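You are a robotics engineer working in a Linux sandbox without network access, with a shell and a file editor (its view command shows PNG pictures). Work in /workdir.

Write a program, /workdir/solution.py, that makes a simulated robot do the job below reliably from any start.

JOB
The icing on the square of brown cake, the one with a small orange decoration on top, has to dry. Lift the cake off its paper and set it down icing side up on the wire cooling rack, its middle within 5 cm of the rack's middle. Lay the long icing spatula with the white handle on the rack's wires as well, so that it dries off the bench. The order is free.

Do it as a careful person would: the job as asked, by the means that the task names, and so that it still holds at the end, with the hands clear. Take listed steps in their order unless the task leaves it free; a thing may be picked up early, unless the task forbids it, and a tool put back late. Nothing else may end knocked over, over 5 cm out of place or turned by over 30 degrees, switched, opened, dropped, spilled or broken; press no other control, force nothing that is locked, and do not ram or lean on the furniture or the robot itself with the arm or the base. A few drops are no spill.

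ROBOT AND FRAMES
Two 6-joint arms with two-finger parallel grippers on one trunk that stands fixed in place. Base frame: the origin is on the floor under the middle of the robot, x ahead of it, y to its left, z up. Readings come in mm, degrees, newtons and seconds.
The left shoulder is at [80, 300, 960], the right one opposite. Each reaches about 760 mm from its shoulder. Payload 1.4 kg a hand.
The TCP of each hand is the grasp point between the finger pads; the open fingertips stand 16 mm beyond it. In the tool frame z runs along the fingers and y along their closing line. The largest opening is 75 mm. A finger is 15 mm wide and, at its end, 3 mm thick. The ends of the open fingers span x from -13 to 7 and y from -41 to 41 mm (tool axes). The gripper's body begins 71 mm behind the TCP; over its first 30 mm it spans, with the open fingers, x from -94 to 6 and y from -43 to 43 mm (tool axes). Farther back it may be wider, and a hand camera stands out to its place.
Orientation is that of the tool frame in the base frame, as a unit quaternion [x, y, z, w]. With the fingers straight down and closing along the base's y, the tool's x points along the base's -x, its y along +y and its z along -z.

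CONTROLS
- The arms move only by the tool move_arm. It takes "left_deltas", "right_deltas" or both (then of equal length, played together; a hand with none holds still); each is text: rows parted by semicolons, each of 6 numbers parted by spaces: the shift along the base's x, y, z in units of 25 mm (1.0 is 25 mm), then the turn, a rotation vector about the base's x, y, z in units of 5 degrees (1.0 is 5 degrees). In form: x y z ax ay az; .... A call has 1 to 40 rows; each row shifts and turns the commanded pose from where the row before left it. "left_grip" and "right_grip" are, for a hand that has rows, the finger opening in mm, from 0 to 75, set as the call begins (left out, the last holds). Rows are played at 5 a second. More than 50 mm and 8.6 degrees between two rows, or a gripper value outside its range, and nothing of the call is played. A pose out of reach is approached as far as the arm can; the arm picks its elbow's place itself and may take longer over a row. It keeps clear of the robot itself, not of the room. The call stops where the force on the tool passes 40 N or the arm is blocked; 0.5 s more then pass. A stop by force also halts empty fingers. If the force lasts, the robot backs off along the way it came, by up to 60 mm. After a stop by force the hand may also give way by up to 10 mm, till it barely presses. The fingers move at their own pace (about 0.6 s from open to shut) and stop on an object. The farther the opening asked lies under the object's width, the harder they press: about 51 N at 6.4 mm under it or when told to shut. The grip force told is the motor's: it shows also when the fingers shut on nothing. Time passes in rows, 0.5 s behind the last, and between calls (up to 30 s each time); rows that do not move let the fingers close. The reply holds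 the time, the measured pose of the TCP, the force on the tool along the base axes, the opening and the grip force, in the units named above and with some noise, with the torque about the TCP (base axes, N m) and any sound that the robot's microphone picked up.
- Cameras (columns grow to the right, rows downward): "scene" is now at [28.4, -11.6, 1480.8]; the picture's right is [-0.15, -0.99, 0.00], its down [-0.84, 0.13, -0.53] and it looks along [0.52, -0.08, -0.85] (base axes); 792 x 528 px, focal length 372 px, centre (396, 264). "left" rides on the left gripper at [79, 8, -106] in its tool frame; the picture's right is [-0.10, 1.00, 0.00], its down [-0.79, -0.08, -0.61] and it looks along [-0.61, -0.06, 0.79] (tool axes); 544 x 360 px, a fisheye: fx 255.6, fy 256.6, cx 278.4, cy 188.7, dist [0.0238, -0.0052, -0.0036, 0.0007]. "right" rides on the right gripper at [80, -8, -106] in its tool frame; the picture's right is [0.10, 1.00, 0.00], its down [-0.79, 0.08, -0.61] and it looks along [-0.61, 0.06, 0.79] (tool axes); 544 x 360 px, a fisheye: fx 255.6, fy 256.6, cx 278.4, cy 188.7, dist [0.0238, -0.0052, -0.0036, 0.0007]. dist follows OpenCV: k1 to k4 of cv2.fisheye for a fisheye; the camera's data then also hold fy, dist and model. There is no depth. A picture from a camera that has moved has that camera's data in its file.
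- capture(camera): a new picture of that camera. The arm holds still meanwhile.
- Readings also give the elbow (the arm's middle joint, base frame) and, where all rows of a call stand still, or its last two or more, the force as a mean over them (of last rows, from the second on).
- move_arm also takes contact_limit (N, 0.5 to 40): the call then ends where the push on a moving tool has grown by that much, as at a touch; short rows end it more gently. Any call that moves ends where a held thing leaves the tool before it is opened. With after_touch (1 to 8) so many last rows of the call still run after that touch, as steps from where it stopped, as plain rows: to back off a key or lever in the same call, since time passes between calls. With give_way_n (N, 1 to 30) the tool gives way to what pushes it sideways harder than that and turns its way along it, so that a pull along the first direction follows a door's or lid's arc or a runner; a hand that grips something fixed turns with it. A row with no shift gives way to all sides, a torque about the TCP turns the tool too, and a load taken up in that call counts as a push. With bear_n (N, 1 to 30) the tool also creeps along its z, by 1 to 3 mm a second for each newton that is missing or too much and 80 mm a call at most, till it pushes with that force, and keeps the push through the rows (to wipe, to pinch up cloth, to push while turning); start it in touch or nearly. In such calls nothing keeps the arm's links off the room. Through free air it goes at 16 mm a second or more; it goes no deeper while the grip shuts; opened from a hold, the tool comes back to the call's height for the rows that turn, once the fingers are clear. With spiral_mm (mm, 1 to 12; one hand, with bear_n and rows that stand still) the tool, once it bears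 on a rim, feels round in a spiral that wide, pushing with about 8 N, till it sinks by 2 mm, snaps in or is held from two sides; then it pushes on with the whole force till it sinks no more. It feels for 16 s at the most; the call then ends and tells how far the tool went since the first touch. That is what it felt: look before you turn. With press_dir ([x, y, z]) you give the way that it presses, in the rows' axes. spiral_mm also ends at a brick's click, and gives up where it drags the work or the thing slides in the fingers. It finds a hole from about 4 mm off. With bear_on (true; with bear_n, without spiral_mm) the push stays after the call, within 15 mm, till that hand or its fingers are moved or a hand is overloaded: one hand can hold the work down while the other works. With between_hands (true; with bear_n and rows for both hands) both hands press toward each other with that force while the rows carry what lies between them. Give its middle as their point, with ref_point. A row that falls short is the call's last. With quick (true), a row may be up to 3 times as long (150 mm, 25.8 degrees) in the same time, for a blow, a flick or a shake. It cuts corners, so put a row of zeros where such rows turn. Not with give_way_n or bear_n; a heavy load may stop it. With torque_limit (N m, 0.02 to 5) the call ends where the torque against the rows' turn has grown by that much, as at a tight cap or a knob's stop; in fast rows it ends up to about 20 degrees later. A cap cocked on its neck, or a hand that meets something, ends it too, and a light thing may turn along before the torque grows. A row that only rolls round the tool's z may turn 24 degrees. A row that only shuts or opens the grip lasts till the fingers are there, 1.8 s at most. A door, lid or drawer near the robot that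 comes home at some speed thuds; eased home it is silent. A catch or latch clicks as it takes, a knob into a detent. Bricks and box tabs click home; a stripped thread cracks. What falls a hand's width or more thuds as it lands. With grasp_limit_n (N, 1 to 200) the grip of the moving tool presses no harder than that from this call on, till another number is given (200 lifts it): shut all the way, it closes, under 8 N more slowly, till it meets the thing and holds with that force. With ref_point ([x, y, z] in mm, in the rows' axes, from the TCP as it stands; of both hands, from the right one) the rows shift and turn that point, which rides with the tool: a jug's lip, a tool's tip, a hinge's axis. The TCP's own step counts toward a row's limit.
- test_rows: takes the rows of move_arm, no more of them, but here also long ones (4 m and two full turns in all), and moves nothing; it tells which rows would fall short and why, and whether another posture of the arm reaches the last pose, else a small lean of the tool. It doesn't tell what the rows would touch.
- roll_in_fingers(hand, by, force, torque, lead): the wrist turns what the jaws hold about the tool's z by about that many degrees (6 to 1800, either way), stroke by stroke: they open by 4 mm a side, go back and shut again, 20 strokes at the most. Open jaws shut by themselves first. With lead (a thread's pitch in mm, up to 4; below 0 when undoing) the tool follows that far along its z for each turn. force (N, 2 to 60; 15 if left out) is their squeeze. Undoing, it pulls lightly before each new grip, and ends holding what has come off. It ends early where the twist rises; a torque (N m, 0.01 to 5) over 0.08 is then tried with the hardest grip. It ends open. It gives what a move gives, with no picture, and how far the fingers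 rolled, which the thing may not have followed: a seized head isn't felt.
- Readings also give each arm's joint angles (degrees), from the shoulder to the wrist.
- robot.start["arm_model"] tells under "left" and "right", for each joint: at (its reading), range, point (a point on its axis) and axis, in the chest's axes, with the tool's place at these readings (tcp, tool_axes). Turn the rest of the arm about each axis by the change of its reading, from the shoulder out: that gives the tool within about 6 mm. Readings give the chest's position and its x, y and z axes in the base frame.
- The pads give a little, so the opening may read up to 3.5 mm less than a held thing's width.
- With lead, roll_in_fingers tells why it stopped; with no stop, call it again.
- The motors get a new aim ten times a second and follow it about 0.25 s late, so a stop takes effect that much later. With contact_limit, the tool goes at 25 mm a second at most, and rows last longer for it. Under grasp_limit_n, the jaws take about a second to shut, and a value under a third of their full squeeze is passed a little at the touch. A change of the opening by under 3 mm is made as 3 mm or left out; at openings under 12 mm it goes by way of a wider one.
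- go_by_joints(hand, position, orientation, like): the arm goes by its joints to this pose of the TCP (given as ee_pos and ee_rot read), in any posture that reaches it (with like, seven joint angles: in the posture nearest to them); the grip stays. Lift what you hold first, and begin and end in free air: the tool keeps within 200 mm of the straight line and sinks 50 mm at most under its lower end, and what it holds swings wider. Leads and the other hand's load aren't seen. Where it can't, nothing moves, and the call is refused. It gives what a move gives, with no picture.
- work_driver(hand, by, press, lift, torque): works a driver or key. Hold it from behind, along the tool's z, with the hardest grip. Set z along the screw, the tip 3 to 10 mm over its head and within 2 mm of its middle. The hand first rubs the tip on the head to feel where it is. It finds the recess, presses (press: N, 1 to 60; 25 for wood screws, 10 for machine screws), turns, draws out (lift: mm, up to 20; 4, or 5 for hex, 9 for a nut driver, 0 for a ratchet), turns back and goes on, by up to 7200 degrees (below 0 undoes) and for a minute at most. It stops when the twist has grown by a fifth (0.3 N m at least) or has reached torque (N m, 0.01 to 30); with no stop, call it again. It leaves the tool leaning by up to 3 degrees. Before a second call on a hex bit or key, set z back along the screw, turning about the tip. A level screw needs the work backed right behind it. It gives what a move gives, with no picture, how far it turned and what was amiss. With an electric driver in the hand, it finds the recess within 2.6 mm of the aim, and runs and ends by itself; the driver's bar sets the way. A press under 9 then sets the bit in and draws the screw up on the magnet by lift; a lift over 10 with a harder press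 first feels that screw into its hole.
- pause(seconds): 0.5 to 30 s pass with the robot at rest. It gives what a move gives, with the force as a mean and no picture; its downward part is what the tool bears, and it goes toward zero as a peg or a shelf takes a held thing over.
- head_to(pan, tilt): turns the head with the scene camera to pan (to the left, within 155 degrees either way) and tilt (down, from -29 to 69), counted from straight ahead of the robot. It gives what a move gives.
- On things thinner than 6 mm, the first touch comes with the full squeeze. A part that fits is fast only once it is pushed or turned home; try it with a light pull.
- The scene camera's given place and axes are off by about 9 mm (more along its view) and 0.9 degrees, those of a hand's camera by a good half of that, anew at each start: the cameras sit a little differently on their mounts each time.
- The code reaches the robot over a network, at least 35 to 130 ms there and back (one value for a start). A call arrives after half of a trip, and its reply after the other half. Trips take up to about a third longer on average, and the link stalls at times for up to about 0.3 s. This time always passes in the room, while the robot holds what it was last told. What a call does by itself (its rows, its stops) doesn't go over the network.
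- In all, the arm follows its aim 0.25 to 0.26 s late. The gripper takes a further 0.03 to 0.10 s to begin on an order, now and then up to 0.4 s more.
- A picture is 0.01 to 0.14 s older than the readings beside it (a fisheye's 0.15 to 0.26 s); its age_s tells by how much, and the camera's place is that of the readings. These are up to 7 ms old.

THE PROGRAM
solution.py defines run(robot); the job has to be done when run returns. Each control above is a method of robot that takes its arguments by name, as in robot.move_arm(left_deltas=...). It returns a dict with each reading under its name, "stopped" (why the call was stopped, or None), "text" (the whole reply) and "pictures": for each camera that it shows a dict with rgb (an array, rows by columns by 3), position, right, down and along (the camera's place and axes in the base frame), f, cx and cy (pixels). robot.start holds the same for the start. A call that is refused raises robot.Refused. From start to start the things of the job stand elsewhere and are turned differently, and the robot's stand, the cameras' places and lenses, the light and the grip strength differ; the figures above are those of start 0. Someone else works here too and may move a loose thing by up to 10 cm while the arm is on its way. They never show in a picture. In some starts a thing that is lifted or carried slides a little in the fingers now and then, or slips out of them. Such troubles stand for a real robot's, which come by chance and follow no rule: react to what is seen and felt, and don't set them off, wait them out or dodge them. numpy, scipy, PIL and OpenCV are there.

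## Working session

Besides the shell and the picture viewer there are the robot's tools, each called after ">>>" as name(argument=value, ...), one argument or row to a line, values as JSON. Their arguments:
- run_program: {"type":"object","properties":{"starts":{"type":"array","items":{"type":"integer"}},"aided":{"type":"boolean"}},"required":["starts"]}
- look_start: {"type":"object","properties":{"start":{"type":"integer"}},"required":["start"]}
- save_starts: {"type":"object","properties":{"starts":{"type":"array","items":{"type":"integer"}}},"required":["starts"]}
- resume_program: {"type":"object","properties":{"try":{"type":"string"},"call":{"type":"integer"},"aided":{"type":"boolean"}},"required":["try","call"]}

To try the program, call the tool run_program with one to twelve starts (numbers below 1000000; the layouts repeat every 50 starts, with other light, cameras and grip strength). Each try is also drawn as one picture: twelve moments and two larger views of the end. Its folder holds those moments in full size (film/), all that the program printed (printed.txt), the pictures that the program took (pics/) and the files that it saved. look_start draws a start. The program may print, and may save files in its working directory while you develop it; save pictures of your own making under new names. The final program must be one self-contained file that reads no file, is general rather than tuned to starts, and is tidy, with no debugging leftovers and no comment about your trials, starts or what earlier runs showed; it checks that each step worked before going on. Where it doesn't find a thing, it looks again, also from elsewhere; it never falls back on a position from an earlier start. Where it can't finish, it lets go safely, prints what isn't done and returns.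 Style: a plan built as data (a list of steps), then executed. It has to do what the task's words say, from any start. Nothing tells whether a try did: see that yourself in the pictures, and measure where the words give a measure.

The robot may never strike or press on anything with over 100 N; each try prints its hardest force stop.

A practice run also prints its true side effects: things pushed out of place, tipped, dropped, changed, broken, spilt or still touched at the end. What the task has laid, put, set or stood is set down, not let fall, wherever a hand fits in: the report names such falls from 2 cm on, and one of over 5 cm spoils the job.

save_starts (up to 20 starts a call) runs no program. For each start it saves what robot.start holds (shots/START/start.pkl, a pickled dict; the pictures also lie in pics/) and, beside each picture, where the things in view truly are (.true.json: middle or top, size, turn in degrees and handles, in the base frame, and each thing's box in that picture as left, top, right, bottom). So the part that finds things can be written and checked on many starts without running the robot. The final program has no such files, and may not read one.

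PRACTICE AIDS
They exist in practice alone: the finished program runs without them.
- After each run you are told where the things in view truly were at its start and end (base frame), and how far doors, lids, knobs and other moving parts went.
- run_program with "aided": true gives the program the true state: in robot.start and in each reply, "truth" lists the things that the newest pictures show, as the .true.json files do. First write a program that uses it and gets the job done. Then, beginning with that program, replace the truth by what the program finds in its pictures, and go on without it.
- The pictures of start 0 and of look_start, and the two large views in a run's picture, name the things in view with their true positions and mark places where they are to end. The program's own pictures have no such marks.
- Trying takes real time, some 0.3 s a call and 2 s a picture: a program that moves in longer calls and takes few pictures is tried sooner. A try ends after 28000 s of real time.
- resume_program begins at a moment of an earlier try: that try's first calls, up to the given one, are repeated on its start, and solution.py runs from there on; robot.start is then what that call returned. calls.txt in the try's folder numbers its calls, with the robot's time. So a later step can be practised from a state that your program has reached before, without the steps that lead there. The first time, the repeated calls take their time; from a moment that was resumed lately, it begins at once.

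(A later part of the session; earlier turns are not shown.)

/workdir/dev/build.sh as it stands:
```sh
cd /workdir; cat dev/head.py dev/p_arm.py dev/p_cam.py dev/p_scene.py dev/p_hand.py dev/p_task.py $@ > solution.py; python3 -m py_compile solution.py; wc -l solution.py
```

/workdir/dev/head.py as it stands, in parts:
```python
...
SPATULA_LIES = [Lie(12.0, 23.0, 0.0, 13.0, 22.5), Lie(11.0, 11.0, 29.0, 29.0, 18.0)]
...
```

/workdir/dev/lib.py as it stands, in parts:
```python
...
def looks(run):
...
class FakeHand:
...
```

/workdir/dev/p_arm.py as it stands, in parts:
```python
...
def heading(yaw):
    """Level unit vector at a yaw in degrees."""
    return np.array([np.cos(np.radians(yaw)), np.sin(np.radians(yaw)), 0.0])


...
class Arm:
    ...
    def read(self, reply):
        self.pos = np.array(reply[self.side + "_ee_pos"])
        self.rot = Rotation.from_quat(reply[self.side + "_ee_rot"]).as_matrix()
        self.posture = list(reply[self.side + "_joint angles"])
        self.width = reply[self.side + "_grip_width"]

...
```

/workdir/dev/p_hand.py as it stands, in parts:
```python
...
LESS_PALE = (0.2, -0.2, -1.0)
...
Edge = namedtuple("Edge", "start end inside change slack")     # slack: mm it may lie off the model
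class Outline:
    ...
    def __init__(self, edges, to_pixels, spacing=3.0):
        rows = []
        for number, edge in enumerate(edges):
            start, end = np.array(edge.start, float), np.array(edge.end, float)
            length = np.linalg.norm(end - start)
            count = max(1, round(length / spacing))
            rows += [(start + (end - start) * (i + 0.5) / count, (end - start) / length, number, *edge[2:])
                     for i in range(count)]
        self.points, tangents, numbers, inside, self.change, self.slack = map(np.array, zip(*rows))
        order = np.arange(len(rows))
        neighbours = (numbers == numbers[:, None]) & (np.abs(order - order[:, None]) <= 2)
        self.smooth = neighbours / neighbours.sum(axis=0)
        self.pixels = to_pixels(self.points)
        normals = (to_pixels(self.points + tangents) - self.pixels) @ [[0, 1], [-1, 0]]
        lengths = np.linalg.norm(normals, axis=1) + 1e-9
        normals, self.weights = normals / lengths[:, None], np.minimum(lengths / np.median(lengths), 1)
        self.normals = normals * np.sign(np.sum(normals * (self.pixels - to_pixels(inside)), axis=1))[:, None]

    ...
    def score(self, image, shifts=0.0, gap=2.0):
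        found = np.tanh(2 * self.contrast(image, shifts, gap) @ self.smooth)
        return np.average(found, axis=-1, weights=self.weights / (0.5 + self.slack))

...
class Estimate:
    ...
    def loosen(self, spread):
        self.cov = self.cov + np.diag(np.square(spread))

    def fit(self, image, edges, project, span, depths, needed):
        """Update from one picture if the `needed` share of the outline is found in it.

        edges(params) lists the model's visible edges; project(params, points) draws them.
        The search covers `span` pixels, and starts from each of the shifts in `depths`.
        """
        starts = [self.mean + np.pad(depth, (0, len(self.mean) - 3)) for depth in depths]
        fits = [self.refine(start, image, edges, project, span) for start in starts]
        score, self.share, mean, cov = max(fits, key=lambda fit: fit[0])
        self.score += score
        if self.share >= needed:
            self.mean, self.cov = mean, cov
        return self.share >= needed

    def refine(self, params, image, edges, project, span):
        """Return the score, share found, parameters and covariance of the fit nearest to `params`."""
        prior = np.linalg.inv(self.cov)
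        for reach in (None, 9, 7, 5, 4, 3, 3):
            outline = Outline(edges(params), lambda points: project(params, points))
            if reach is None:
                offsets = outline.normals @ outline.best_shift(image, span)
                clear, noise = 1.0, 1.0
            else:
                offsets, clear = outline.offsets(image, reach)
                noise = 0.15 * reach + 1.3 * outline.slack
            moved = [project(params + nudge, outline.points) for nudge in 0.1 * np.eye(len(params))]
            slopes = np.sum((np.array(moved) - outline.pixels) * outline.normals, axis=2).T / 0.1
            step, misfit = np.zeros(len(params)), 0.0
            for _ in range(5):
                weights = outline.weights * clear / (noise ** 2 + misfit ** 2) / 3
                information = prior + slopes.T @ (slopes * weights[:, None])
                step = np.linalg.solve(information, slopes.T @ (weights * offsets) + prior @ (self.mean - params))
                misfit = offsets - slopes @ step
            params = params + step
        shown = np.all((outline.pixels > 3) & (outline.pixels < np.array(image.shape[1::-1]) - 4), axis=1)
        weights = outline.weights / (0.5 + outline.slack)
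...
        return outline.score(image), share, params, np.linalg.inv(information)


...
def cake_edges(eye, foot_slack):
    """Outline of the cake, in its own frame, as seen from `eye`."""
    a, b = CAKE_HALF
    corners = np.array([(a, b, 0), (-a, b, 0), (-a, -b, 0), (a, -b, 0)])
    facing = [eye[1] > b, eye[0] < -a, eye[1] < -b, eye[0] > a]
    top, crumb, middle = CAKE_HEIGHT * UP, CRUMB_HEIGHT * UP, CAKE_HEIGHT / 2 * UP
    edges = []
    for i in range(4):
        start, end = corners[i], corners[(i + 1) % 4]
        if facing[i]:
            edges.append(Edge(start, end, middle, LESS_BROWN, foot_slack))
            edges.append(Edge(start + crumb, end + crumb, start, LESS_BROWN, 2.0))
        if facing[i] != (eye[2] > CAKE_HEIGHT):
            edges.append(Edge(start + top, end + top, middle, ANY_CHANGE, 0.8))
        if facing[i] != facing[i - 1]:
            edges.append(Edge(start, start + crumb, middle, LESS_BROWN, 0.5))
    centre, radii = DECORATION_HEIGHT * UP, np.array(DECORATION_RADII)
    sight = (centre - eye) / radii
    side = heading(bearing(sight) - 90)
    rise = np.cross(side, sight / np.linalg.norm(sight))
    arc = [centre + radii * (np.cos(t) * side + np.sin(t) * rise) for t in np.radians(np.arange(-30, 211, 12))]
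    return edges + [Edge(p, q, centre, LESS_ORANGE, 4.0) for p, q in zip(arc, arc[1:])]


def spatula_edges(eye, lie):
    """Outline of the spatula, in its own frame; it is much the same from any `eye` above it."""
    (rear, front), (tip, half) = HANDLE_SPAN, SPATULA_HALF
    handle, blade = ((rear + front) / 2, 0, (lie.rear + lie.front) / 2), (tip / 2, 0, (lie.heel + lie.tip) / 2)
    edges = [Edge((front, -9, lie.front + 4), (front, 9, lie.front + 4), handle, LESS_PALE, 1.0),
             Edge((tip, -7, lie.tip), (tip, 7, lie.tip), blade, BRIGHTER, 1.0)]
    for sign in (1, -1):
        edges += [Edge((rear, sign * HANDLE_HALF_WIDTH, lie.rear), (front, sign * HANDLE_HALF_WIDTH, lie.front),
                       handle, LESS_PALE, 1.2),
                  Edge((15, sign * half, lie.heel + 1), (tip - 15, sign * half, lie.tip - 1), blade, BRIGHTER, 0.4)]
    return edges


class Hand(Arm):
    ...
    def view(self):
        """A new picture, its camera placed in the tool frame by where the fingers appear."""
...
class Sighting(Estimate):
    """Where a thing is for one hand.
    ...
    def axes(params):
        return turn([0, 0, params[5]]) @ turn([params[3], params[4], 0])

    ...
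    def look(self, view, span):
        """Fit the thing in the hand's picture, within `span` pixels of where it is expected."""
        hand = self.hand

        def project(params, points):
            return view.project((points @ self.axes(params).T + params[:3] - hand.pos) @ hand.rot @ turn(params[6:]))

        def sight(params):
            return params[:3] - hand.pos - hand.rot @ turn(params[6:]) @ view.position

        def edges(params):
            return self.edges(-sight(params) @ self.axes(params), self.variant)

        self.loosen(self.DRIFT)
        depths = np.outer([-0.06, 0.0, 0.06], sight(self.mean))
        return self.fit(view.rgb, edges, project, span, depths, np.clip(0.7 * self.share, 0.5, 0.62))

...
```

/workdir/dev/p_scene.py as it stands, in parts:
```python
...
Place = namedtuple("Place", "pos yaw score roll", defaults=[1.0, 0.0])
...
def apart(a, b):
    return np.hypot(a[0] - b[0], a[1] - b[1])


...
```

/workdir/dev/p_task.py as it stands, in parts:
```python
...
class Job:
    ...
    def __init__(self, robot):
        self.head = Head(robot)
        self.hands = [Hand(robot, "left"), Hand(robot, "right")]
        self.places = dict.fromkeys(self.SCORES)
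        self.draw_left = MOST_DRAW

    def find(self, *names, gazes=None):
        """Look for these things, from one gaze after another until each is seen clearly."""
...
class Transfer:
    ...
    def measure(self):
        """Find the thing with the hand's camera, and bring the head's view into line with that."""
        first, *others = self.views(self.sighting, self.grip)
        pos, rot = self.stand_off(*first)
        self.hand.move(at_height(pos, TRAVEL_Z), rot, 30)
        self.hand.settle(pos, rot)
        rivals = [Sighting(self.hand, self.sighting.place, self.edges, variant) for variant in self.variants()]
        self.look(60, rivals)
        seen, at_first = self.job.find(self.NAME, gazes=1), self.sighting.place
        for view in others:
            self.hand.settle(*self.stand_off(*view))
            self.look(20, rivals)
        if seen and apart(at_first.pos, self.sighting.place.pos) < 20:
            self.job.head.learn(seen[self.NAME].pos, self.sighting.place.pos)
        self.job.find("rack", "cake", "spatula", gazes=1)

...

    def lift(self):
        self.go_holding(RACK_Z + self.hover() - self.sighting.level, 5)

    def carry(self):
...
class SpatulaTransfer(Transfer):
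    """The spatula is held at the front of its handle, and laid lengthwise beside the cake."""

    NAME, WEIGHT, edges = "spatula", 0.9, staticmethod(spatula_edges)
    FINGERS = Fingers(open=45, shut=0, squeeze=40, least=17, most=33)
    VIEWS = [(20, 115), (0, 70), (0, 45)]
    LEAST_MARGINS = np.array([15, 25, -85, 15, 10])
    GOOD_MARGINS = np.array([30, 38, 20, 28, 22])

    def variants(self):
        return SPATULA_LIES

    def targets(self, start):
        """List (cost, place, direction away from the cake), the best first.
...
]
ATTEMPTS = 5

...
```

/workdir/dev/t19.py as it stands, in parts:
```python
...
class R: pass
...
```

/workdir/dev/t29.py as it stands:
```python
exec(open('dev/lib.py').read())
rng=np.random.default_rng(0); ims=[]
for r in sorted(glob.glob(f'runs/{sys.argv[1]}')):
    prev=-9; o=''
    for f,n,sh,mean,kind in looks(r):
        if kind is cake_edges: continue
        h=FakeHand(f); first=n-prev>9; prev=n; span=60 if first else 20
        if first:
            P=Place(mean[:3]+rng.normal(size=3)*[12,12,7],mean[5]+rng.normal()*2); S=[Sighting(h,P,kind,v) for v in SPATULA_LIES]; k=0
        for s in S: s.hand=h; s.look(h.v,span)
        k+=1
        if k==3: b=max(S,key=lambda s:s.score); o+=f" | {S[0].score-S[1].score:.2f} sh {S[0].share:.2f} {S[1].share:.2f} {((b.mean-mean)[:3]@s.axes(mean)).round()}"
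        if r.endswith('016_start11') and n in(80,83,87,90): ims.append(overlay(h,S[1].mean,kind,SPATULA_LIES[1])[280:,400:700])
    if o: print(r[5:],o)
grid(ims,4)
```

View /workdir/dev/v.png

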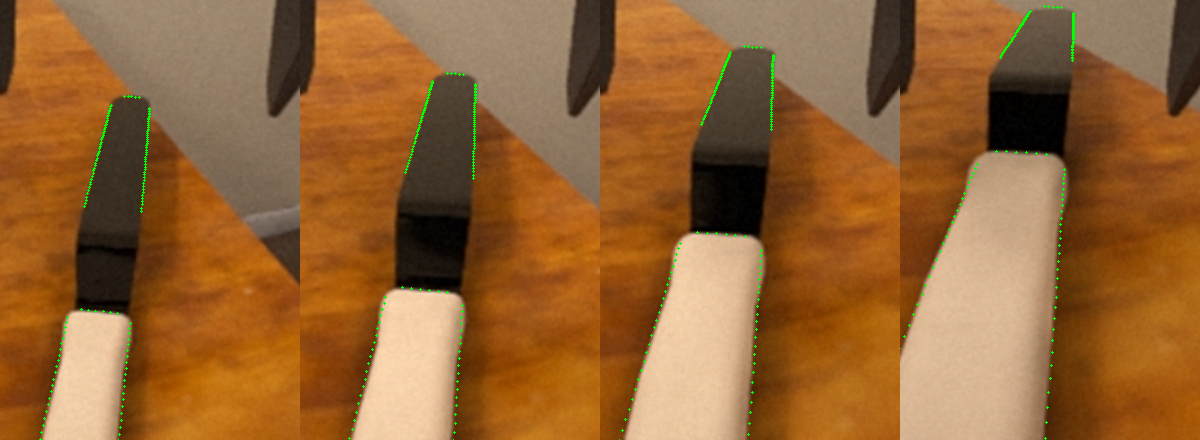

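```bash
cd /workdir; python3 - <<'E'
p='dev/p_hand.py'; s=open(p).read()
s=s.replace('''        self.normals = normals * np.sign''','''        self.votes = self.weights / (0.5 + self.slack) / np.bincount(numbers)[numbers] ** 0.8
        self.normals = normals * np.sign''')
s=s.replace("weights=self.weights / (0.5 + self.slack))","weights=self.votes)")
s=s.replace('''        weights = outline.weights / (0.5 + outline.slack)
        share = weights @ (shown * clear * (np.abs(misfit) < 1.5 * noise)) / max(weights @ shown, 0.12 * weights.sum())
''','''        found = shown * clear * (np.abs(misfit) < 1.5 * noise)
        share = outline.votes @ found / max(outline.votes @ shown, 0.2 * outline.votes.sum())
''')
s=s.replace("np.arange(-30, 211, 12)","np.arange(-30, 211, 30)")
open(p,'w').write(s)
E
python3 dev/t29.py '01[56]_*'
```

```text
015_start15  | 0.10 sh 0.95 0.92 [0. 0. 0.]
015_start24  | 0.16 sh 0.89 0.72 [ 1.  1. -0.]
015_start27  | -0.18 sh 0.60 0.77 [ 5. -3.  8.]
015_start34  | 0.47 sh 0.88 0.75 [ 1. -0. -1.]
015_start6  | 0.44 sh 0.91 0.64 [ 1.  0. -0.]
015_start8  | 0.61 sh 0.99 0.73 [ 1.  0. -0.]
016_start1  | 0.70 sh 0.92 0.66 [ 1. -0. -0.]
016_start10  | 0.14 sh 0.93 0.74 [ 2.  0. -1.]
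016_start11  | 0.32 sh 0.94 0.69 [ 1. -0. -0.] | -0.35 sh 0.76 0.95 [-9.  2. -3.]
016_start12  | -0.12 sh 0.91 0.88 [33.  1.  2.] | -0.12 sh 0.95 0.90 [36.  2.  1.] | -0.06 sh 0.98 0.90 [37.  1.  2.]
016_start13  | -0.02 sh 0.89 0.92 [32. -1.  1.]
016_start15  | 0.07 sh 0.91 0.94 [ 1. -0. -0.]
016_start2  | 0.20 sh 0.99 0.74 [ 1.  0. -0.] | 0.16 sh 0.95 0.74 [ 1.  1. -0.]
016_start3  | 0.01 sh 1.00 0.92 [ 1. -1. -1.]
016_start4  | -0.03 sh 1.00 0.95 [32. -2.  1.]
016_start7  | 0.69 sh 0.99 0.71 [ 1. -0. -1.]
016_start8  | 0.24 sh 0.92 0.68 [ 1. -1.  0.]
016_start9  | 0.78 sh 0.86 0.60 [0. 1. 0.]
```

```bash
cd /workdir; python3 - <<'E'
p='dev/p_hand.py'; s=open(p).read()
s=s.replace('''in its own frame; it is much the same from any `eye` above it."""''','''in its own frame, as seen from an `eye` above it."""''')
s=s.replace('''    edges = [Edge((front, -9, lie.front + 4)''','''    butt = 3 if eye[0] < rear else lie.rear + 2
    edges = [Edge((rear, -8, butt), (rear, 8, butt), handle, LESS_PALE, 2.0),
             Edge((front, -9, lie.front + 4)''')
open(p,'w').write(s)
p='dev/p_task.py'; s=open(p).read()
s=s.replace("        self.draw_left = MOST_DRAW\n","        self.draw_left = MOST_DRAW\n        self.lifted = set()\n")
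s=s.replace("    def lift(self):\n","    def lift(self):\n        self.job.lifted.add(self.NAME)\n")
s=s.replace("        return SPATULA_LIES\n","        return SPATULA_LIES if self.NAME in self.job.lifted else SPATULA_LIES[:1]\n")
s=s.replace("        self.look(60, rivals)\n","        rivals[0].score += 0.15          # the first variant is the likeliest\n        self.look(60, rivals)\n")
s=s.replace("VIEWS = [(20, 115), (0, 70), (0, 45)]","VIEWS = [(85, 110), (10, 70), (0, 45)]")
open(p,'w').write(s)
E
python3 dev/t29.py '015_*27'; cat > dev/t31.py <<'E'
exec(open('dev/lib.py').read())
rng=np.random.default_rng(0); res={}
for r in sorted(glob.glob(f'runs/{sys.argv[1]}')):
    prev=-9; psh=0
    for f,n,sh,mean,kind in looks(r):
        h=FakeHand(f); first=n-prev>9; prev=n; span=60 if first else 16
        onrack='15' in r[-2:] and n>50 and kind is cake_edges
        if first: s=Sighting(h,Place(mean[:3]+rng.normal(size=3)*[12,12,7],mean[5]+rng.normal()*2),kind,SPATULA_LIES[0] if kind is spatula_edges else 4. if onrack else .4)
        elif psh<0: s.mean[:2]+=(h.pos-s.hand.pos)[:2]; s.loosen([5,2,0,0,0,3,0,0,0])
        s.hand=h; psh=sh
        key=(kind.__name__,first,onrack); R=res.setdefault(key,[[],[],[]])
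        if not first:
            c=copy(s); c.mean=s.mean+np.r_[rng.uniform(40,100)*heading(rng.uniform(0,360)),0,0,0,0,0,0]; c.look(h.v,span)
            if apart(c.mean,mean)>15: R[1].append(c.share)
        ok=s.look(h.v,span); R[0].append(s.share); d=(s.mean-mean)[:3]@s.axes(mean); R[2].append(abs(d))
        if not ok: print(r[5:],n,kind.__name__[:4],ok,round(s.share,2),d.round())
for k,(a,b,c) in res.items(): print(k,'true',np.percentile(a,[0,5,50]),'false',b and np.percentile(b,[50,90,97,100]),len(a),np.mean(c,0))
E
python3 dev/t31.py '01[56]_*'; sh dev/build.sh dev/x_dbg.py; python3 dev/t19.py | cut -c1-70
```

```text
015_start27  | -0.21 sh 0.82 0.58 [-6.  8. -2.]
fingers runs/016_start13/pics/014_left.png 0.8288810425839962
016_start15 69 cake False 0.42 [-16.  -5.  -3.]
fingers runs/016_start3/pics/014_left.png 0.8365886036503629
016_start7 51 spat False 0.41 [-14. -29.   3.]
('cake_edges', True, False) true [0.97 0.97 1.  ] false [] 22 [3.88 2.67 4.69]
('cake_edges', False, False) true [0.66 0.72 0.92] false [0.29 0.44 0.53 0.66] 160 [1.13 0.71 0.94]
('cake_edges', True, True) true [0.93 0.93 0.98] false [] 6 [4.24 3.35 4.54]
('cake_edges', False, True) true [0.42 0.7  0.88] false [0.34 0.51 0.68 0.71] 26 [5.22 1.65 2.02]
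('spatula_edges', True, False) true [0.41 0.83 1.  ] false [] 22 [1.8  2.16 1.27]
('spatula_edges', False, False) true [0.53 0.73 0.95] false [0.1  0.44 0.6  0.65] 65 [1.37 0.52 0.63]
1148 solution.py
6 l p58 h30 draw 10 miss 0 0.7s | r -54.0 (0, 51) 10 2 -1->-8 [ 743. -
8 l p56 h25 draw 24 miss 0 0.3s | r -54.0 (0, 51) 10 2 -20->-16 [683. 
12 l p56 h25 draw 20 miss 0 0.4s | r -54.0 (0, 44) 10 2 3->-55 [ 519. 
14 l p56 h25 draw 20 miss 0 0.3s | r -54.0 (0, 51) 0 2 17->17 [685.  1
15 l p58 h30 draw 25 miss 74 then r p45 draw 0 6.6s | r -54.0 (0, 35) 
16 l p56 h25 draw 0 miss 0 0.3s | r -54.0 (0, 51) 0 2 -7->-36 [ 598. -
22 l p56 h25 draw 20 miss 0 0.3s | r -54.0 (0, 51) 0 2 3->-39 [ 609. -
24 l p56 h25 draw 20 miss 0 0.3s | r -54.0 (0, 51) -10 2 -2->62 [649. 
27 l p56 h25 draw 20 miss 0 0.3s | r -54.0 (180, 51) 0 2 -100->-92 [52
28 l p56 h25 draw 20 miss 0 0.3s | r -54.0 (0, 35) 10 2 -14->-48 [543.
30 l p56 h25 draw 0 miss 0 0.3s | r -54.0 (0, 44) 0 2 -11->-31 [ 592. 
31 l p56 h25 draw 24 miss 0 0.3s | r -54.0 (0, 51) 0 2 -8->6 [676.  -9
34 l p60 h34 draw 0 miss 23 1.2s | r -54.0 (0, 35) 0 2 3->9 [ 680. -19Traceback (most recent call last):
  File "/workdir/dev/t29.py", line 15, in <module>
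    grid(ims,4)
    ~~~~^^^^^^^
  File "<string>", line 27, in grid
    return _nx.concatenate(arrs, 0, dtype=dtype, casting=casting)
           ~~~~~~~~~~~~~~~^^^^^^^^^^^^^^^^^^^^^^^^^^^^^^^^^^^^^^^
ValueError: need at least one array to concatenate
```

```bash
cd /workdir; python3 - <<'E'
p='dev/p_hand.py'; s=open(p).read()
s=s.replace('''        depths = np.outer([-0.06, 0.0, 0.06], sight(self.mean))
        return self.fit(view.rgb, edges, project, span, depths,''','''        deeper, aside = 0.06 * sight(self.mean), span / 3 * hand.rot[:, 1]
        shifts = [np.zeros(3), deeper, -deeper, aside, -aside]
        return self.fit(view.rgb, edges, project, span, shifts,''')
s=s.replace("span, depths, needed","span, shifts, needed").replace("starts from each of the shifts in `depths`","starts from each of the position's `shifts`")
s=s.replace("np.pad(depth, (0, len(self.mean) - 3)) for depth in depths]","np.pad(shift, (0, len(self.mean) - 3)) for shift in shifts]")
open(p,'w').write(s)
p='dev/p_task.py'; s=open(p).read()
s=s.replace("ATTEMPTS = 5","ATTEMPTS = 7")
open(p,'w').write(s)
E
python3 dev/t31.py '01[56]_*'; sh dev/build.sh dev/x_dbg.py
```

```text
fingers runs/016_start13/pics/014_left.png 0.8288810425839962
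016_start15 69 cake False 0.54 [-16.  -5.  -3.]
fingers runs/016_start3/pics/014_left.png 0.8365886036503629
('cake_edges', True, False) true [0.97 0.97 1.  ] false [] 22 [3.89 2.67 4.69]
('cake_edges', False, False) true [0.66 0.72 0.92] false [0.3  0.46 0.53 0.66] 160 [1.13 0.71 0.94]
('cake_edges', True, True) true [0.92 0.93 0.98] false [] 6 [4.27 3.35 4.58]
('cake_edges', False, True) true [0.54 0.72 0.88] false [0.34 0.5  0.68 0.71] 26 [5.19 1.67 2.  ]
('spatula_edges', True, False) true [0.88 0.93 1.  ] false [] 22 [2.97 0.86 1.21]
('spatula_edges', False, False) true [0.72 0.78 0.95] false [0.1  0.46 0.6  0.65] 65 [2.62 0.55 0.54]
1149 solution.py
```

>>> run_program(
  starts=[8,15,11,14,16,17,18,19,20,21,22,23],
  aided=true,
)

```text
start 8: the program ran to its end; ended at 150 s after 91 calls; force stops 0; side effects: none; picture: runs/017_start8/film.png
truly, at the start (base frame, mm): pumpkin cake middle [773.0, 403.0, 925.0]; cooling rack top [621.0, 49.0, 918.0], turned 110.0 degrees; icing spatula middle [552.0, -288.0, 915.0], turned -20.0 degrees; cooling rack middle [621.0, 49.0, 909.0], turned 110.0 degrees
truly, at the end (base frame, mm): pumpkin cake middle [610.0, -16.0, 942.0]; cooling rack top [613.0, 1.0, 918.0], turned 108.0 degrees; icing spatula middle [689.0, -80.0, 933.0], turned 50.0 degrees; cinnamon roll middle [502.0, 789.0, 929.0]
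done: the cake stands icing side up on the middle of the rack
done: the spatula lies on the rack's wires

start 15: the program ran to its end; ended at 188 s after 117 calls; force stops 0; side effects: none; picture: runs/017_start15/film.png
truly, at the start (base frame, mm): pumpkin cake middle [773.0, 203.0, 925.0]; cooling rack top [663.0, -167.0, 918.0], turned 165.0 degrees; icing spatula middle [570.0, -402.0, 915.0], turned -3.0 degrees; cinnamon roll middle [502.0, 589.0, 929.0]; flour sack middle [455.0, 390.0, 553.0], turned -90.0 degrees; cooling rack middle [663.0, -167.0, 909.0], turned 165.0 degrees
truly, at the end (base frame, mm): pumpkin cake middle [659.0, -161.0, 942.0]; cooling rack top [663.0, -167.0, 918.0], turned 165.0 degrees; icing spatula middle [647.0, -252.0, 933.0], turned -13.0 degrees; cinnamon roll middle [502.0, 589.0, 929.0]; cinnamon roll middle [505.0, 733.0, 929.0]
done: the cake stands icing side up on the middle of the rack
done: the spatula lies on the rack's wires

start 11: the program ran to its end; ended at 137 s after 84 calls; force stops 0; side effects: none; picture: runs/017_start11/film.png
truly, at the start (base frame, mm): pumpkin cake middle [773.0, 353.0, 925.0]; cooling rack top [580.0, -25.0, 918.0], turned -168.0 degrees; icing spatula middle [679.0, -306.0, 915.0], turned -31.0 degrees; cooling rack middle [580.0, -25.0, 909.0], turned -168.0 degrees; flour sack middle [455.0, 540.0, 553.0], turned -90.0 degrees
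truly, at the end (base frame, mm): pumpkin cake middle [577.0, -30.0, 942.0]; cooling rack top [580.0, -25.0, 918.0], turned -168.0 degrees; icing spatula middle [603.0, -113.0, 933.0], turned 13.0 degrees; cinnamon roll middle [502.0, 739.0, 929.0]
done: the cake stands icing side up on the middle of the rack
done: the spatula lies on the rack's wires

start 14: the program ran to its end; ended at 212 s after 139 calls; force stops 0; side effects: none; picture: runs/017_start14/film.png
truly, at the start (base frame, mm): pumpkin cake middle [773.0, 353.0, 925.0]; cooling rack top [687.0, 109.0, 918.0], turned 11.0 degrees; icing spatula middle [679.0, -295.0, 915.0], turned 17.0 degrees; cooling rack middle [687.0, 109.0, 909.0], turned 11.0 degrees; flour sack middle [455.0, 540.0, 553.0], turned -90.0 degrees
truly, at the end (base frame, mm): pumpkin cake middle [687.0, 107.0, 942.0]; icing spatula middle [690.0, 23.0, 933.0], turned 12.0 degrees; cinnamon roll middle [502.0, 739.0, 929.0]
carry: stopped in row 14 (right hand): the held thing left the tool; the commanded pose is now the measured one
reach_round: the hand's camera does not show the spatula where it was
done: the cake stands icing side up on the middle of the rack
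done: the spatula lies on the rack's wires

start 16: the program ran to its end; ended at 117 s after 72 calls; force stops 0; side effects: none; picture: runs/017_start16/film.png
truly, at the start (base frame, mm): pumpkin cake middle [723.0, 353.0, 925.0]; cooling rack top [578.0, 15.0, 918.0], turned -90.0 degrees; icing spatula middle [606.0, -258.0, 915.0], turned -7.0 degrees; cooling rack middle [578.0, 15.0, 909.0], turned -90.0 degrees
truly, at the end (base frame, mm): pumpkin cake middle [583.0, 25.0, 942.0]; icing spatula middle [613.0, -105.0, 933.0], turned -34.0 degrees; cinnamon roll middle [452.0, 739.0, 929.0]
done: the cake stands icing side up on the middle of the rack
done: the spatula lies on the rack's wires

start 17: the program ran to its end; ended at 119 s after 70 calls; force stops 0; side effects: cooling rack was pushed out of place; picture: runs/017_start17/film.png
truly, at the start (base frame, mm): pumpkin cake middle [723.0, 353.0, 925.0]; cooling rack top [605.0, 2.0, 918.0], turned -68.0 degrees; icing spatula middle [586.0, -312.0, 915.0], turned 18.0 degrees; flour sack middle [405.0, 540.0, 553.0], turned -90.0 degrees; cinnamon roll middle [452.0, 739.0, 929.0]; paper square middle [732.0, 371.0, 901.0], its own corners [[684.0, 458.0, 900.0], [640.0, 339.0, 900.0], [787.0, 278.0, 900.0], [790.0, 418.0, 905.0]], 100% lying open
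truly, at the end (base frame, mm): pumpkin cake middle [582.0, -80.0, 942.0]; cooling rack top [589.0, -72.0, 918.0], turned -67.0 degrees; icing spatula middle [493.0, -108.0, 933.0], turned -67.0 degrees; cinnamon roll middle [452.0, 739.0, 929.0]
done: the cake stands icing side up on the middle of the rack
done: the spatula lies on the rack's wires

start 18: the program ran to its end; ended at 134 s after 82 calls; force stops 0; side effects: none; picture: runs/017_start18/film.png
truly, at the start (base frame, mm): pumpkin cake middle [773.0, 303.0, 925.0]; cooling rack top [622.0, 0.0, 918.0], turned 150.0 degrees; icing spatula middle [600.0, -303.0, 915.0], turned 2.0 degrees; flour sack middle [455.0, 490.0, 553.0], turned -90.0 degrees; cooling rack middle [622.0, 0.0, 909.0], turned 150.0 degrees; cinnamon roll middle [502.0, 689.0, 929.0]
truly, at the end (base frame, mm): pumpkin cake middle [635.0, 1.0, 942.0]; cooling rack top [622.0, 0.0, 918.0], turned 151.0 degrees; icing spatula middle [584.0, -71.0, 933.0], turned -24.0 degrees; cinnamon roll middle [502.0, 689.0, 929.0]
done: the cake stands icing side up on the middle of the rack
done: the spatula lies on the rack's wires

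start 19: the program ran to its end; ended at 135 s after 85 calls; force stops 0; side effects: none; picture: runs/017_start19/film.png
truly, at the start (base frame, mm): pumpkin cake middle [773.0, 303.0, 925.0]; cooling rack top [627.0, -11.0, 918.0], turned 5.0 degrees; icing spatula middle [619.0, -330.0, 915.0], turned -10.0 degrees; flour sack middle [455.0, 490.0, 553.0], turned -90.0 degrees; cooling rack middle [627.0, -11.0, 909.0], turned 5.0 degrees; cinnamon roll middle [502.0, 689.0, 929.0]
truly, at the end (base frame, mm): pumpkin cake middle [630.0, -9.0, 942.0]; cooling rack top [627.0, -11.0, 918.0], turned 5.0 degrees; icing spatula middle [647.0, -102.0, 933.0], turned 0.0 degrees; cinnamon roll middle [502.0, 689.0, 929.0]
done: the cake stands icing side up on the middle of the rack
done: the spatula lies on the rack's wires

start 20: the program ran to its end; ended at 135 s after 84 calls; force stops 0; side effects: none; picture: runs/017_start20/film.png
truly, at the start (base frame, mm): pumpkin cake middle [773.0, 353.0, 925.0]; cooling rack top [656.0, 60.0, 918.0], turned -161.0 degrees; icing spatula middle [604.0, -271.0, 915.0], turned -43.0 degrees; cooling rack middle [656.0, 60.0, 909.0], turned -161.0 degrees; flour sack middle [455.0, 540.0, 553.0], turned -90.0 degrees
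truly, at the end (base frame, mm): pumpkin cake middle [660.0, 63.0, 942.0]; cooling rack top [656.0, 60.0, 918.0], turned -161.0 degrees; icing spatula middle [687.0, -27.0, 933.0], turned 20.0 degrees; cinnamon roll middle [502.0, 739.0, 929.0]
done: the cake stands icing side up on the middle of the rack
done: the spatula lies on the rack's wires

start 21: the program ran to its end; ended at 145 s after 89 calls; force stops 0; side effects: none; picture: runs/017_start21/film.png
truly, at the start (base frame, mm): pumpkin cake middle [773.0, 353.0, 925.0]; cooling rack top [617.0, 84.0, 918.0], turned -17.0 degrees; icing spatula middle [695.0, -302.0, 915.0], turned -42.0 degrees; cooling rack middle [617.0, 84.0, 909.0], turned -17.0 degrees; flour sack middle [455.0, 540.0, 553.0], turned -90.0 degrees
truly, at the end (base frame, mm): pumpkin cake middle [621.0, 85.0, 942.0]; icing spatula middle [611.0, -1.0, 933.0], turned -19.0 degrees; cinnamon roll middle [502.0, 739.0, 929.0]
done: the cake stands icing side up on the middle of the rack
done: the spatula lies on the rack's wires

start 22: the program ran to its end; ended at 126 s after 70 calls; force stops 0; side effects: none; picture: runs/017_start22/film.png
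truly, at the start (base frame, mm): pumpkin cake middle [773.0, 303.0, 925.0]; cooling rack top [596.0, -16.0, 918.0], turned -93.0 degrees; icing spatula middle [599.0, -329.0, 915.0], turned 3.0 degrees; cooling rack middle [596.0, -16.0, 909.0], turned -93.0 degrees; flour sack middle [455.0, 490.0, 553.0], turned -90.0 degrees; cinnamon roll middle [502.0, 689.0, 929.0]
truly, at the end (base frame, mm): pumpkin cake middle [607.0, -13.0, 942.0]; icing spatula middle [622.0, -138.0, 933.0], turned -40.0 degrees; cinnamon roll middle [502.0, 689.0, 929.0]
done: the cake stands icing side up on the middle of the rack
done: the spatula lies on the rack's wires

start 23: the program ran to its end; ended at 190 s after 129 calls; force stops 0; side effects: none; picture: runs/017_start23/film.png
truly, at the start (base frame, mm): pumpkin cake middle [773.0, 303.0, 925.0]; cooling rack top [527.0, 30.0, 918.0], turned 0.0 degrees; icing spatula middle [504.0, -208.0, 915.0], turned 16.0 degrees; cooling rack middle [527.0, 30.0, 909.0], turned 0.0 degrees; flour sack middle [455.0, 490.0, 553.0], turned -90.0 degrees; cinnamon roll middle [502.0, 689.0, 929.0]
truly, at the end (base frame, mm): pumpkin cake middle [555.0, 20.0, 942.0]; cooling rack top [527.0, 30.0, 918.0], turned 0.0 degrees; icing spatula middle [542.0, -58.0, 933.0], turned -5.0 degrees; cinnamon roll middle [502.0, 689.0, 929.0]
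lift: stopped in row 11 (right hand): the held thing left the tool; the commanded pose is now the measured one
carry: stopped in row 5 (right hand): the held thing left the tool; the commanded pose is now the measured one
done: the cake stands icing side up on the middle of the rack
done: the spatula lies on the rack's wires
```

```bash
cd /workdir; ls; ls dev; wc -l dev/*.py | tail -50; ls runs | tail -30
```

```text
__pycache__
dev
pics
runs
shots
solution.py
start0
base.py
build.sh
cam.py
d.sh
head.py
kin.py
lib.py
list.py
m0.png
m1.png
m2.png
m3.png
m4.png
m5.png
mont.py
p_arm.py
p_arm_old.py
p_cam.py
p_hand.py
p_scene.py
p_task.py
st.py
t1.py
t10.py
t11.py
t12.py
t13.py
t14.py
t15.py
t16.py
t17.py
t18.py
t19.py
t2.py
t20.py
t21.py
t22.py
t23.py
t24.py
t25.py
t26.py
t27.py
t28.py
t29.py
t3.py
t30.py
t31.py
t4.py
t5.py
t6.py
t7.py
t8.py
t9.py
v.png
x_collect.py
x_dbg.py
x_paper.py
x_phys.py
x_reach.py
x_spat.py
x_util.py
    39 dev/kin.py
    69 dev/lib.py
    21 dev/list.py
    12 dev/mont.py
   190 dev/p_arm.py
   184 dev/p_arm_old.py
    35 dev/p_cam.py
   245 dev/p_hand.py
   168 dev/p_scene.py
   416 dev/p_task.py
    18 dev/st.py
    17 dev/t1.py
    16 dev/t10.py
    14 dev/t11.py
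    13 dev/t12.py
     4 dev/t13.py
    17 dev/t14.py
     7 dev/t15.py
    20 dev/t16.py
     8 dev/t17.py
     8 dev/t18.py
    19 dev/t19.py
    15 dev/t2.py
    23 dev/t20.py
    22 dev/t21.py
     7 dev/t22.py
    11 dev/t23.py
    12 dev/t24.py
    16 dev/t25.py
     5 dev/t26.py
     7 dev/t27.py
    12 dev/t28.py
    15 dev/t29.py
    22 dev/t3.py
     7 dev/t30.py
    17 dev/t31.py
    14 dev/t4.py
    33 dev/t5.py
    10 dev/t6.py
    33 dev/t7.py
    19 dev/t8.py
    36 dev/t9.py
    41 dev/x_collect.py
    49 dev/x_dbg.py
    21 dev/x_paper.py
    34 dev/x_phys.py
    20 dev/x_reach.py
    28 dev/x_spat.py
    20 dev/x_util.py
  2183 total
015_start15
015_start24
015_start27
015_start34
015_start6
015_start8
016_start1
016_start10
016_start11
016_start12
016_start13
016_start15
016_start2
016_start3
016_start4
016_start7
016_start8
016_start9
017_start11
017_start14
017_start15
017_start16
017_start17
017_start18
017_start19
017_start20
017_start21
017_start22
017_start23
017_start8
```

```bash
cd /workdir; cat dev/head.py dev/p_arm.py dev/p_cam.py
```

```text
"""Set the iced cake on the middle of the cooling rack and lay the spatula beside it.

The head camera finds the things and checks the results. Each hand's camera,
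calibrated on its own fingers, guides the last centimetres. PLAN, at the end of
the file, lists the steps; run() executes them.
"""
from collections import namedtuple
from contextlib import suppress
from copy import copy
from itertools import islice, product

import cv2
import numpy as np
from scipy.spatial.transform import Rotation

# The workplace and its things, in mm.
BENCH_Z = 900.0
RACK_Z = BENCH_Z + 18.0
RACK_HALF = (200.0, 130.0)
CAKE_HALF = (38.0, 33.5)
CAKE_HEIGHT = 43.0
CRUMB_HEIGHT = 33.5                  # the brown part, under the icing
DECORATION_HEIGHT = 53.0             # of its middle
DECORATION_RADII = (16.0, 16.0, 10.0)
SPATULA_HALF = (165.0, 14.0)
SPATULA_LINE = np.linspace(-165.0, 165.0, 23)
HANDLE_SPAN = (-165.0, -38.0)        # along the spatula, from the blade's heel toward its tip
HANDLE_HALF_WIDTH = 13.0
SPATULA_HEIGHT = 32.0

# The spatula lies on its blade or, after a fall, on its back. These are the heights of its
# handle's outline at the rear and front, of its blade at the heel and tip, and of a good grip.
Lie = namedtuple("Lie", "rear front heel tip grip")
SPATULA_LIES = [Lie(12.0, 23.0, 0.0, 13.0, 22.5), Lie(11.0, 11.0, 29.0, 29.0, 18.0)]

# The hands, in mm and newtons.
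OPEN = 75.0
CAMERA_IN_TOOL = np.array([80.0, 0.0, -106.0])
CAMERA_CLEARANCE = 18.0              # from the camera's middle to what lies under it
SPATULA_BALANCE = -54.0              # along the spatula, where it is held
FINGER_ROOM = 35.0                   # that a finger takes up beside the handle's middle
TRAVEL_Z = BENCH_Z + 150.0           # an empty hand passes over everything at this height
HOVER = 30.0                         # carrying height over the rack
MOST_DRAW = 34.0                     # how far the cake may be drawn into reach, with its paper


# ---------------------------------------------------------------- geometry

UP = np.array([0.0, 0.0, 1.0])
FINGERS_DOWN = np.diag([-1.0, 1.0, -1.0])


def heading(yaw):
    """Level unit vector at a yaw in degrees."""
    return np.array([np.cos(np.radians(yaw)), np.sin(np.radians(yaw)), 0.0])


def bearing(vector):
    return np.degrees(np.arctan2(vector[1], vector[0]))


def wrap(angle, period=360.0):
    return (angle + period / 2) % period - period / 2


def turn(rotvec):
    """Rotation matrix of a rotation vector in degrees."""
    return cv2.Rodrigues(np.radians(np.asarray(rotvec, float)))[0]


def turn_between(start, end):
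    """Rotation vector in degrees that takes one orientation to another."""
    return Rotation.from_matrix(end @ start.T).as_rotvec(degrees=True)


def tool_axes(yaw, pitch):
    """Fingers lean by pitch from straight down toward yaw and close on a level line."""
    return turn([0, 0, yaw]) @ turn([0, -pitch, 0]) @ FINGERS_DOWN


def at_height(point, z):
    return np.array([point[0], point[1], z], float)


class Failed(Exception):
    """A step did not have the result that it should."""


class Slipped(Failed):
    """A held thing has left the fingers."""


def require(condition, otherwise):
    if not condition:
        raise Failed(otherwise)


# -------------------------------------------------------------------- arms

class Arm:
    """One arm: its kinematics, and straight moves that make up for joint friction.

    Its joints are swing, shoulder, elbow, and the wrist's pitch, yaw and roll.
    """

    SHOULDER_OFFSET, UPPER_ARM, FOREARM, WRIST = 20.0, 264.0, 252.3, 74.0
    TCP_FROM_WRIST = np.array([44.0, 0.0, 166.5])
    STRAIGHT_ELBOW = 13.8
    LOW = np.array([-140.0, -86.0, 22.0, -86.0, -86.0, -116.0])      # a straighter elbow shakes
    HIGH = np.array([140.0, 116.0, 170.0, 86.0, 86.0, 116.0])
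    SPARE = np.array([4.0, 4.0, 9.0, 4.0, 4.0, 4.0])                 # what a plan keeps off these limits
    FRICTION_LAG = np.array([0.17, 0.62, 0.5, 0.36, 0.28, 0.24])     # how far a joint trails its aim
    DROOP = np.array([0.0, 0.25, 0.27, 0.55, 0.0, 0.0])              # per newton that the hand carries

    def __init__(self, robot, side):
        self.robot, self.side = robot, side
        self.outward = 1 if side == "left" else -1
        self.shoulder = np.array([60.0, 300.0 * self.outward, 960.0])
        self.read(robot.start)
        self.aim = self.inverse(self.pos, self.rot)
        self.lag, self.load = self.FRICTION_LAG.copy(), 0.0

    def read(self, reply):
        self.pos = np.array(reply[self.side + "_ee_pos"])
        self.rot = Rotation.from_quat(reply[self.side + "_ee_rot"]).as_matrix()
        self.posture = list(reply[self.side + "_joint angles"])
        self.width = reply[self.side + "_grip_width"]

    def forward(self, joints):
        plane = turn(joints[0] * UP)
        leans = np.cumsum(joints[1:4]) - [0, self.STRAIGHT_ELBOW, 0]
        links = [turn([0, lean, 0]) @ UP for lean in leans]
        wrist = np.dot([self.UPPER_ARM, self.FOREARM, self.WRIST], links) + [self.SHOULDER_OFFSET, 0, 0]
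        rot = plane @ Rotation.from_euler("YXZ", [leans[2] - 180, *joints[4:]], degrees=True).as_matrix() @ FINGERS_DOWN
        return self.shoulder + plane @ wrist + rot @ self.TCP_FROM_WRIST, rot

    def inverse(self, pos, rot):
        """Joint angles for a pose; only the elbow is kept to its limit."""
        wrist = pos - rot @ self.TCP_FROM_WRIST - self.shoulder
        plane = turn(bearing(wrist) * UP)
        pitch, yaw, roll = Rotation.from_matrix(plane.T @ rot @ FINGERS_DOWN).as_euler("YXZ", degrees=True)
        out, _, up = wrist @ plane + self.WRIST * turn([0, pitch, 0]) @ UP - [self.SHOULDER_OFFSET, 0, 0]
        a, b = self.UPPER_ARM, self.FOREARM
        bend = np.degrees(np.arccos(np.clip((out ** 2 + up ** 2 - a ** 2 - b ** 2) / (2 * a * b), -1, 1)))
        bend = max(bend, self.LOW[2] - self.STRAIGHT_ELBOW)
        shoulder = bearing([up, out]) - bearing(b * heading(bend) + [a, 0, 0])
        elbow = bend + self.STRAIGHT_ELBOW
        return np.array([bearing(wrist), shoulder, elbow, pitch + 180 - shoulder - elbow, yaw, roll])

    def reaches(self, pos, rot):
        joints = self.inverse(pos, rot)
        return np.all((self.LOW + self.SPARE < joints) & (joints < self.HIGH - self.SPARE))

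    def move(self, pos, rot, step=25.0, **options):
        """Go along a straight line, `step` mm to a row, each joint's aim leading it by its lag."""
        shift, swing = pos - self.pos, turn_between(self.rot, rot)
        count = int(max(np.linalg.norm(shift), 6 * np.linalg.norm(swing)) / step) + 1
        joints, droop = self.inverse(self.pos, self.rot), self.load * self.DROOP
        lead, aims = np.clip(self.aim + droop - joints, -self.lag, self.lag), []
        for part in np.arange(1, count + 1) / count:
            ahead = np.clip(self.inverse(self.pos + part * shift, turn(part * swing) @ self.rot), self.LOW, self.HIGH)
            change, joints = ahead - joints, ahead
            moving = np.clip(np.abs(change) / (0.2 * self.FRICTION_LAG), 0, 1) ** 2
            lead = lead + moving * (np.sign(change) * self.lag - lead)
            rows = int(np.abs(change).max() / (0.4 * step)) + 1
            aims += [joints + lead - droop - change * left / rows for left in reversed(range(rows))]
        self.play(aims, **options)
        swing_short = np.sign(change[0]) * (joints - self.inverse(self.pos, self.rot))[0]
        self.lag[0] = np.clip(self.lag[0] + 0.4 * moving[0] * swing_short, 0.04, 0.5)

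    def settle(self, pos, rot, step=15.0, within=4.0, **options):
        """Move, then correct until the readings show the hand there."""
        self.move(pos, rot, step, **options)
        trim = np.zeros(3)
        for _ in range(4):
            if np.linalg.norm(pos - self.pos) < within:
                break
            trim += np.clip(0.4 * (pos - self.pos), -3, 3)
            self.move(pos + trim, rot, 5.0)
        require(np.linalg.norm(pos - self.pos) < 15, f"the {self.side} hand does not get to its place")

    def relax(self):
        """Aim at where the arm is, so that it neither carries nor presses."""
        self.load = 0.0
        self.play([self.inverse(self.pos, self.rot)])

    def grip(self, opening, **options):
        """Set the fingers and wait until they stand still."""
        self.play([], still=3, grip=opening, **options)
        for _ in range(5):
            before = self.width
            self.play([])
            if abs(self.width - before) < 0.6:
                break

    def play(self, aims, still=1, grip=None, **options):
        """Send joint aims as rows of tool motion, and keep track of the aim that is left."""
        poses = [self.forward(self.aim)]
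        for aim in aims:
            (start, axes), (end, end_axes) = poses[-1], self.forward(aim)
            swing = turn_between(axes, end_axes)
            count = int(max(np.linalg.norm(end - start) / 45, np.linalg.norm(swing) / 8)) + 1
            poses += [(start + part * (end - start), turn(part * swing) @ axes)
                      for part in np.arange(1, count + 1) / count]
        poses += poses[-1:] * still
        rows = [np.r_[(b[0] - a[0]) / 25, turn_between(a[1], b[1]) / 5] for a, b in zip(poses, poses[1:])]
        if grip is not None:
            options[self.side + "_grip"] = grip
        for first in range(0, len(rows), 40):
            options[self.side + "_deltas"] = "; ".join(" ".join(f"{v:.4f}" for v in row)
                                                       for row in rows[first:first + 40])
            reply = self.robot.move_arm(**options)
            self.read(reply)
            if reply["stopped"]:
                self.aim = self.inverse(self.pos, self.rot)
                raise (Slipped if "left the tool" in reply["stopped"] else Failed)(reply["stopped"])
        self.aim = aims[-1] if aims else self.aim

    def rise(self, height, step):
        """Go straight up, and back only as far as the arm's reach demands."""
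        above = [self.pos + height * UP + back * heading(bearing(way))
                 for way in (self.rot[:, 0], self.shoulder - self.pos) for back in range(0, 100, 2)]
        self.move(next((pos for pos in above if self.reaches(pos, self.rot)), above[0]), self.rot, step)

    def park(self):
        """Go aside, out of the head camera's view, and end with an aim that is known exactly."""
        pos, rot = np.array([240.0, 460.0 * self.outward, TRAVEL_Z]), tool_axes(35 * self.outward, 15)
        if np.linalg.norm(self.pos - pos) < 10:
            return
        self.load = 0.0
        if self.pos[2] < TRAVEL_Z - 25:
            self.rise(TRAVEL_Z - self.pos[2], 25.0)
        self.move(pos, rot, 35.0, grip=OPEN)
        self.read(self.robot.go_by_joints(hand=self.side, position=pos.tolist(), like=self.posture,
                                          orientation=Rotation.from_matrix(rot).as_quat().tolist()))
        self.aim = self.inverse(pos, rot)


# ----------------------------------------------------------------- cameras

class View:
    """A picture together with the camera's place and lens."""

    def __init__(self, picture):
        self.rgb = picture["rgb"].astype(np.float32)
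        self.position = np.array(picture["position"], float)
        self.axes = np.array([picture["right"], picture["down"], picture["along"]], float)
        self.focal = np.array([picture["f"], picture.get("fy", picture["f"])])
        self.centre = np.array([picture["cx"], picture["cy"]]) - 0.5
        self.dist = picture["dist"] if picture.get("model") == "fisheye" else None

    def project(self, points):
        local = (np.asarray(points) - self.position) @ self.axes.T
        radius = np.maximum(np.hypot(local[..., 0], local[..., 1]), 1e-9)
        if self.dist is None:
            scale = 1 / np.maximum(local[..., 2], 1.0)
        else:
            angle = np.arctan2(radius, local[..., 2])
            scale = angle * np.polyval([*self.dist[::-1], 1.0], angle ** 2) / radius
        return self.centre + self.focal * local[..., :2] * scale[..., None]


def sample(image, pixels):
    """Interpolated values of an image at (column, row) places; zero outside it."""
    flat = np.asarray(pixels, np.float32).reshape(-1, pixels.shape[-2], 2)
    values = cv2.remap(image, flat, None, cv2.INTER_LINEAR)
    return values.reshape(pixels.shape[:-1] + image.shape[2:])


def ramp(values, zero, one):
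    return np.clip((values - zero) / (one - zero), 0, 1).astype(np.float32)
```

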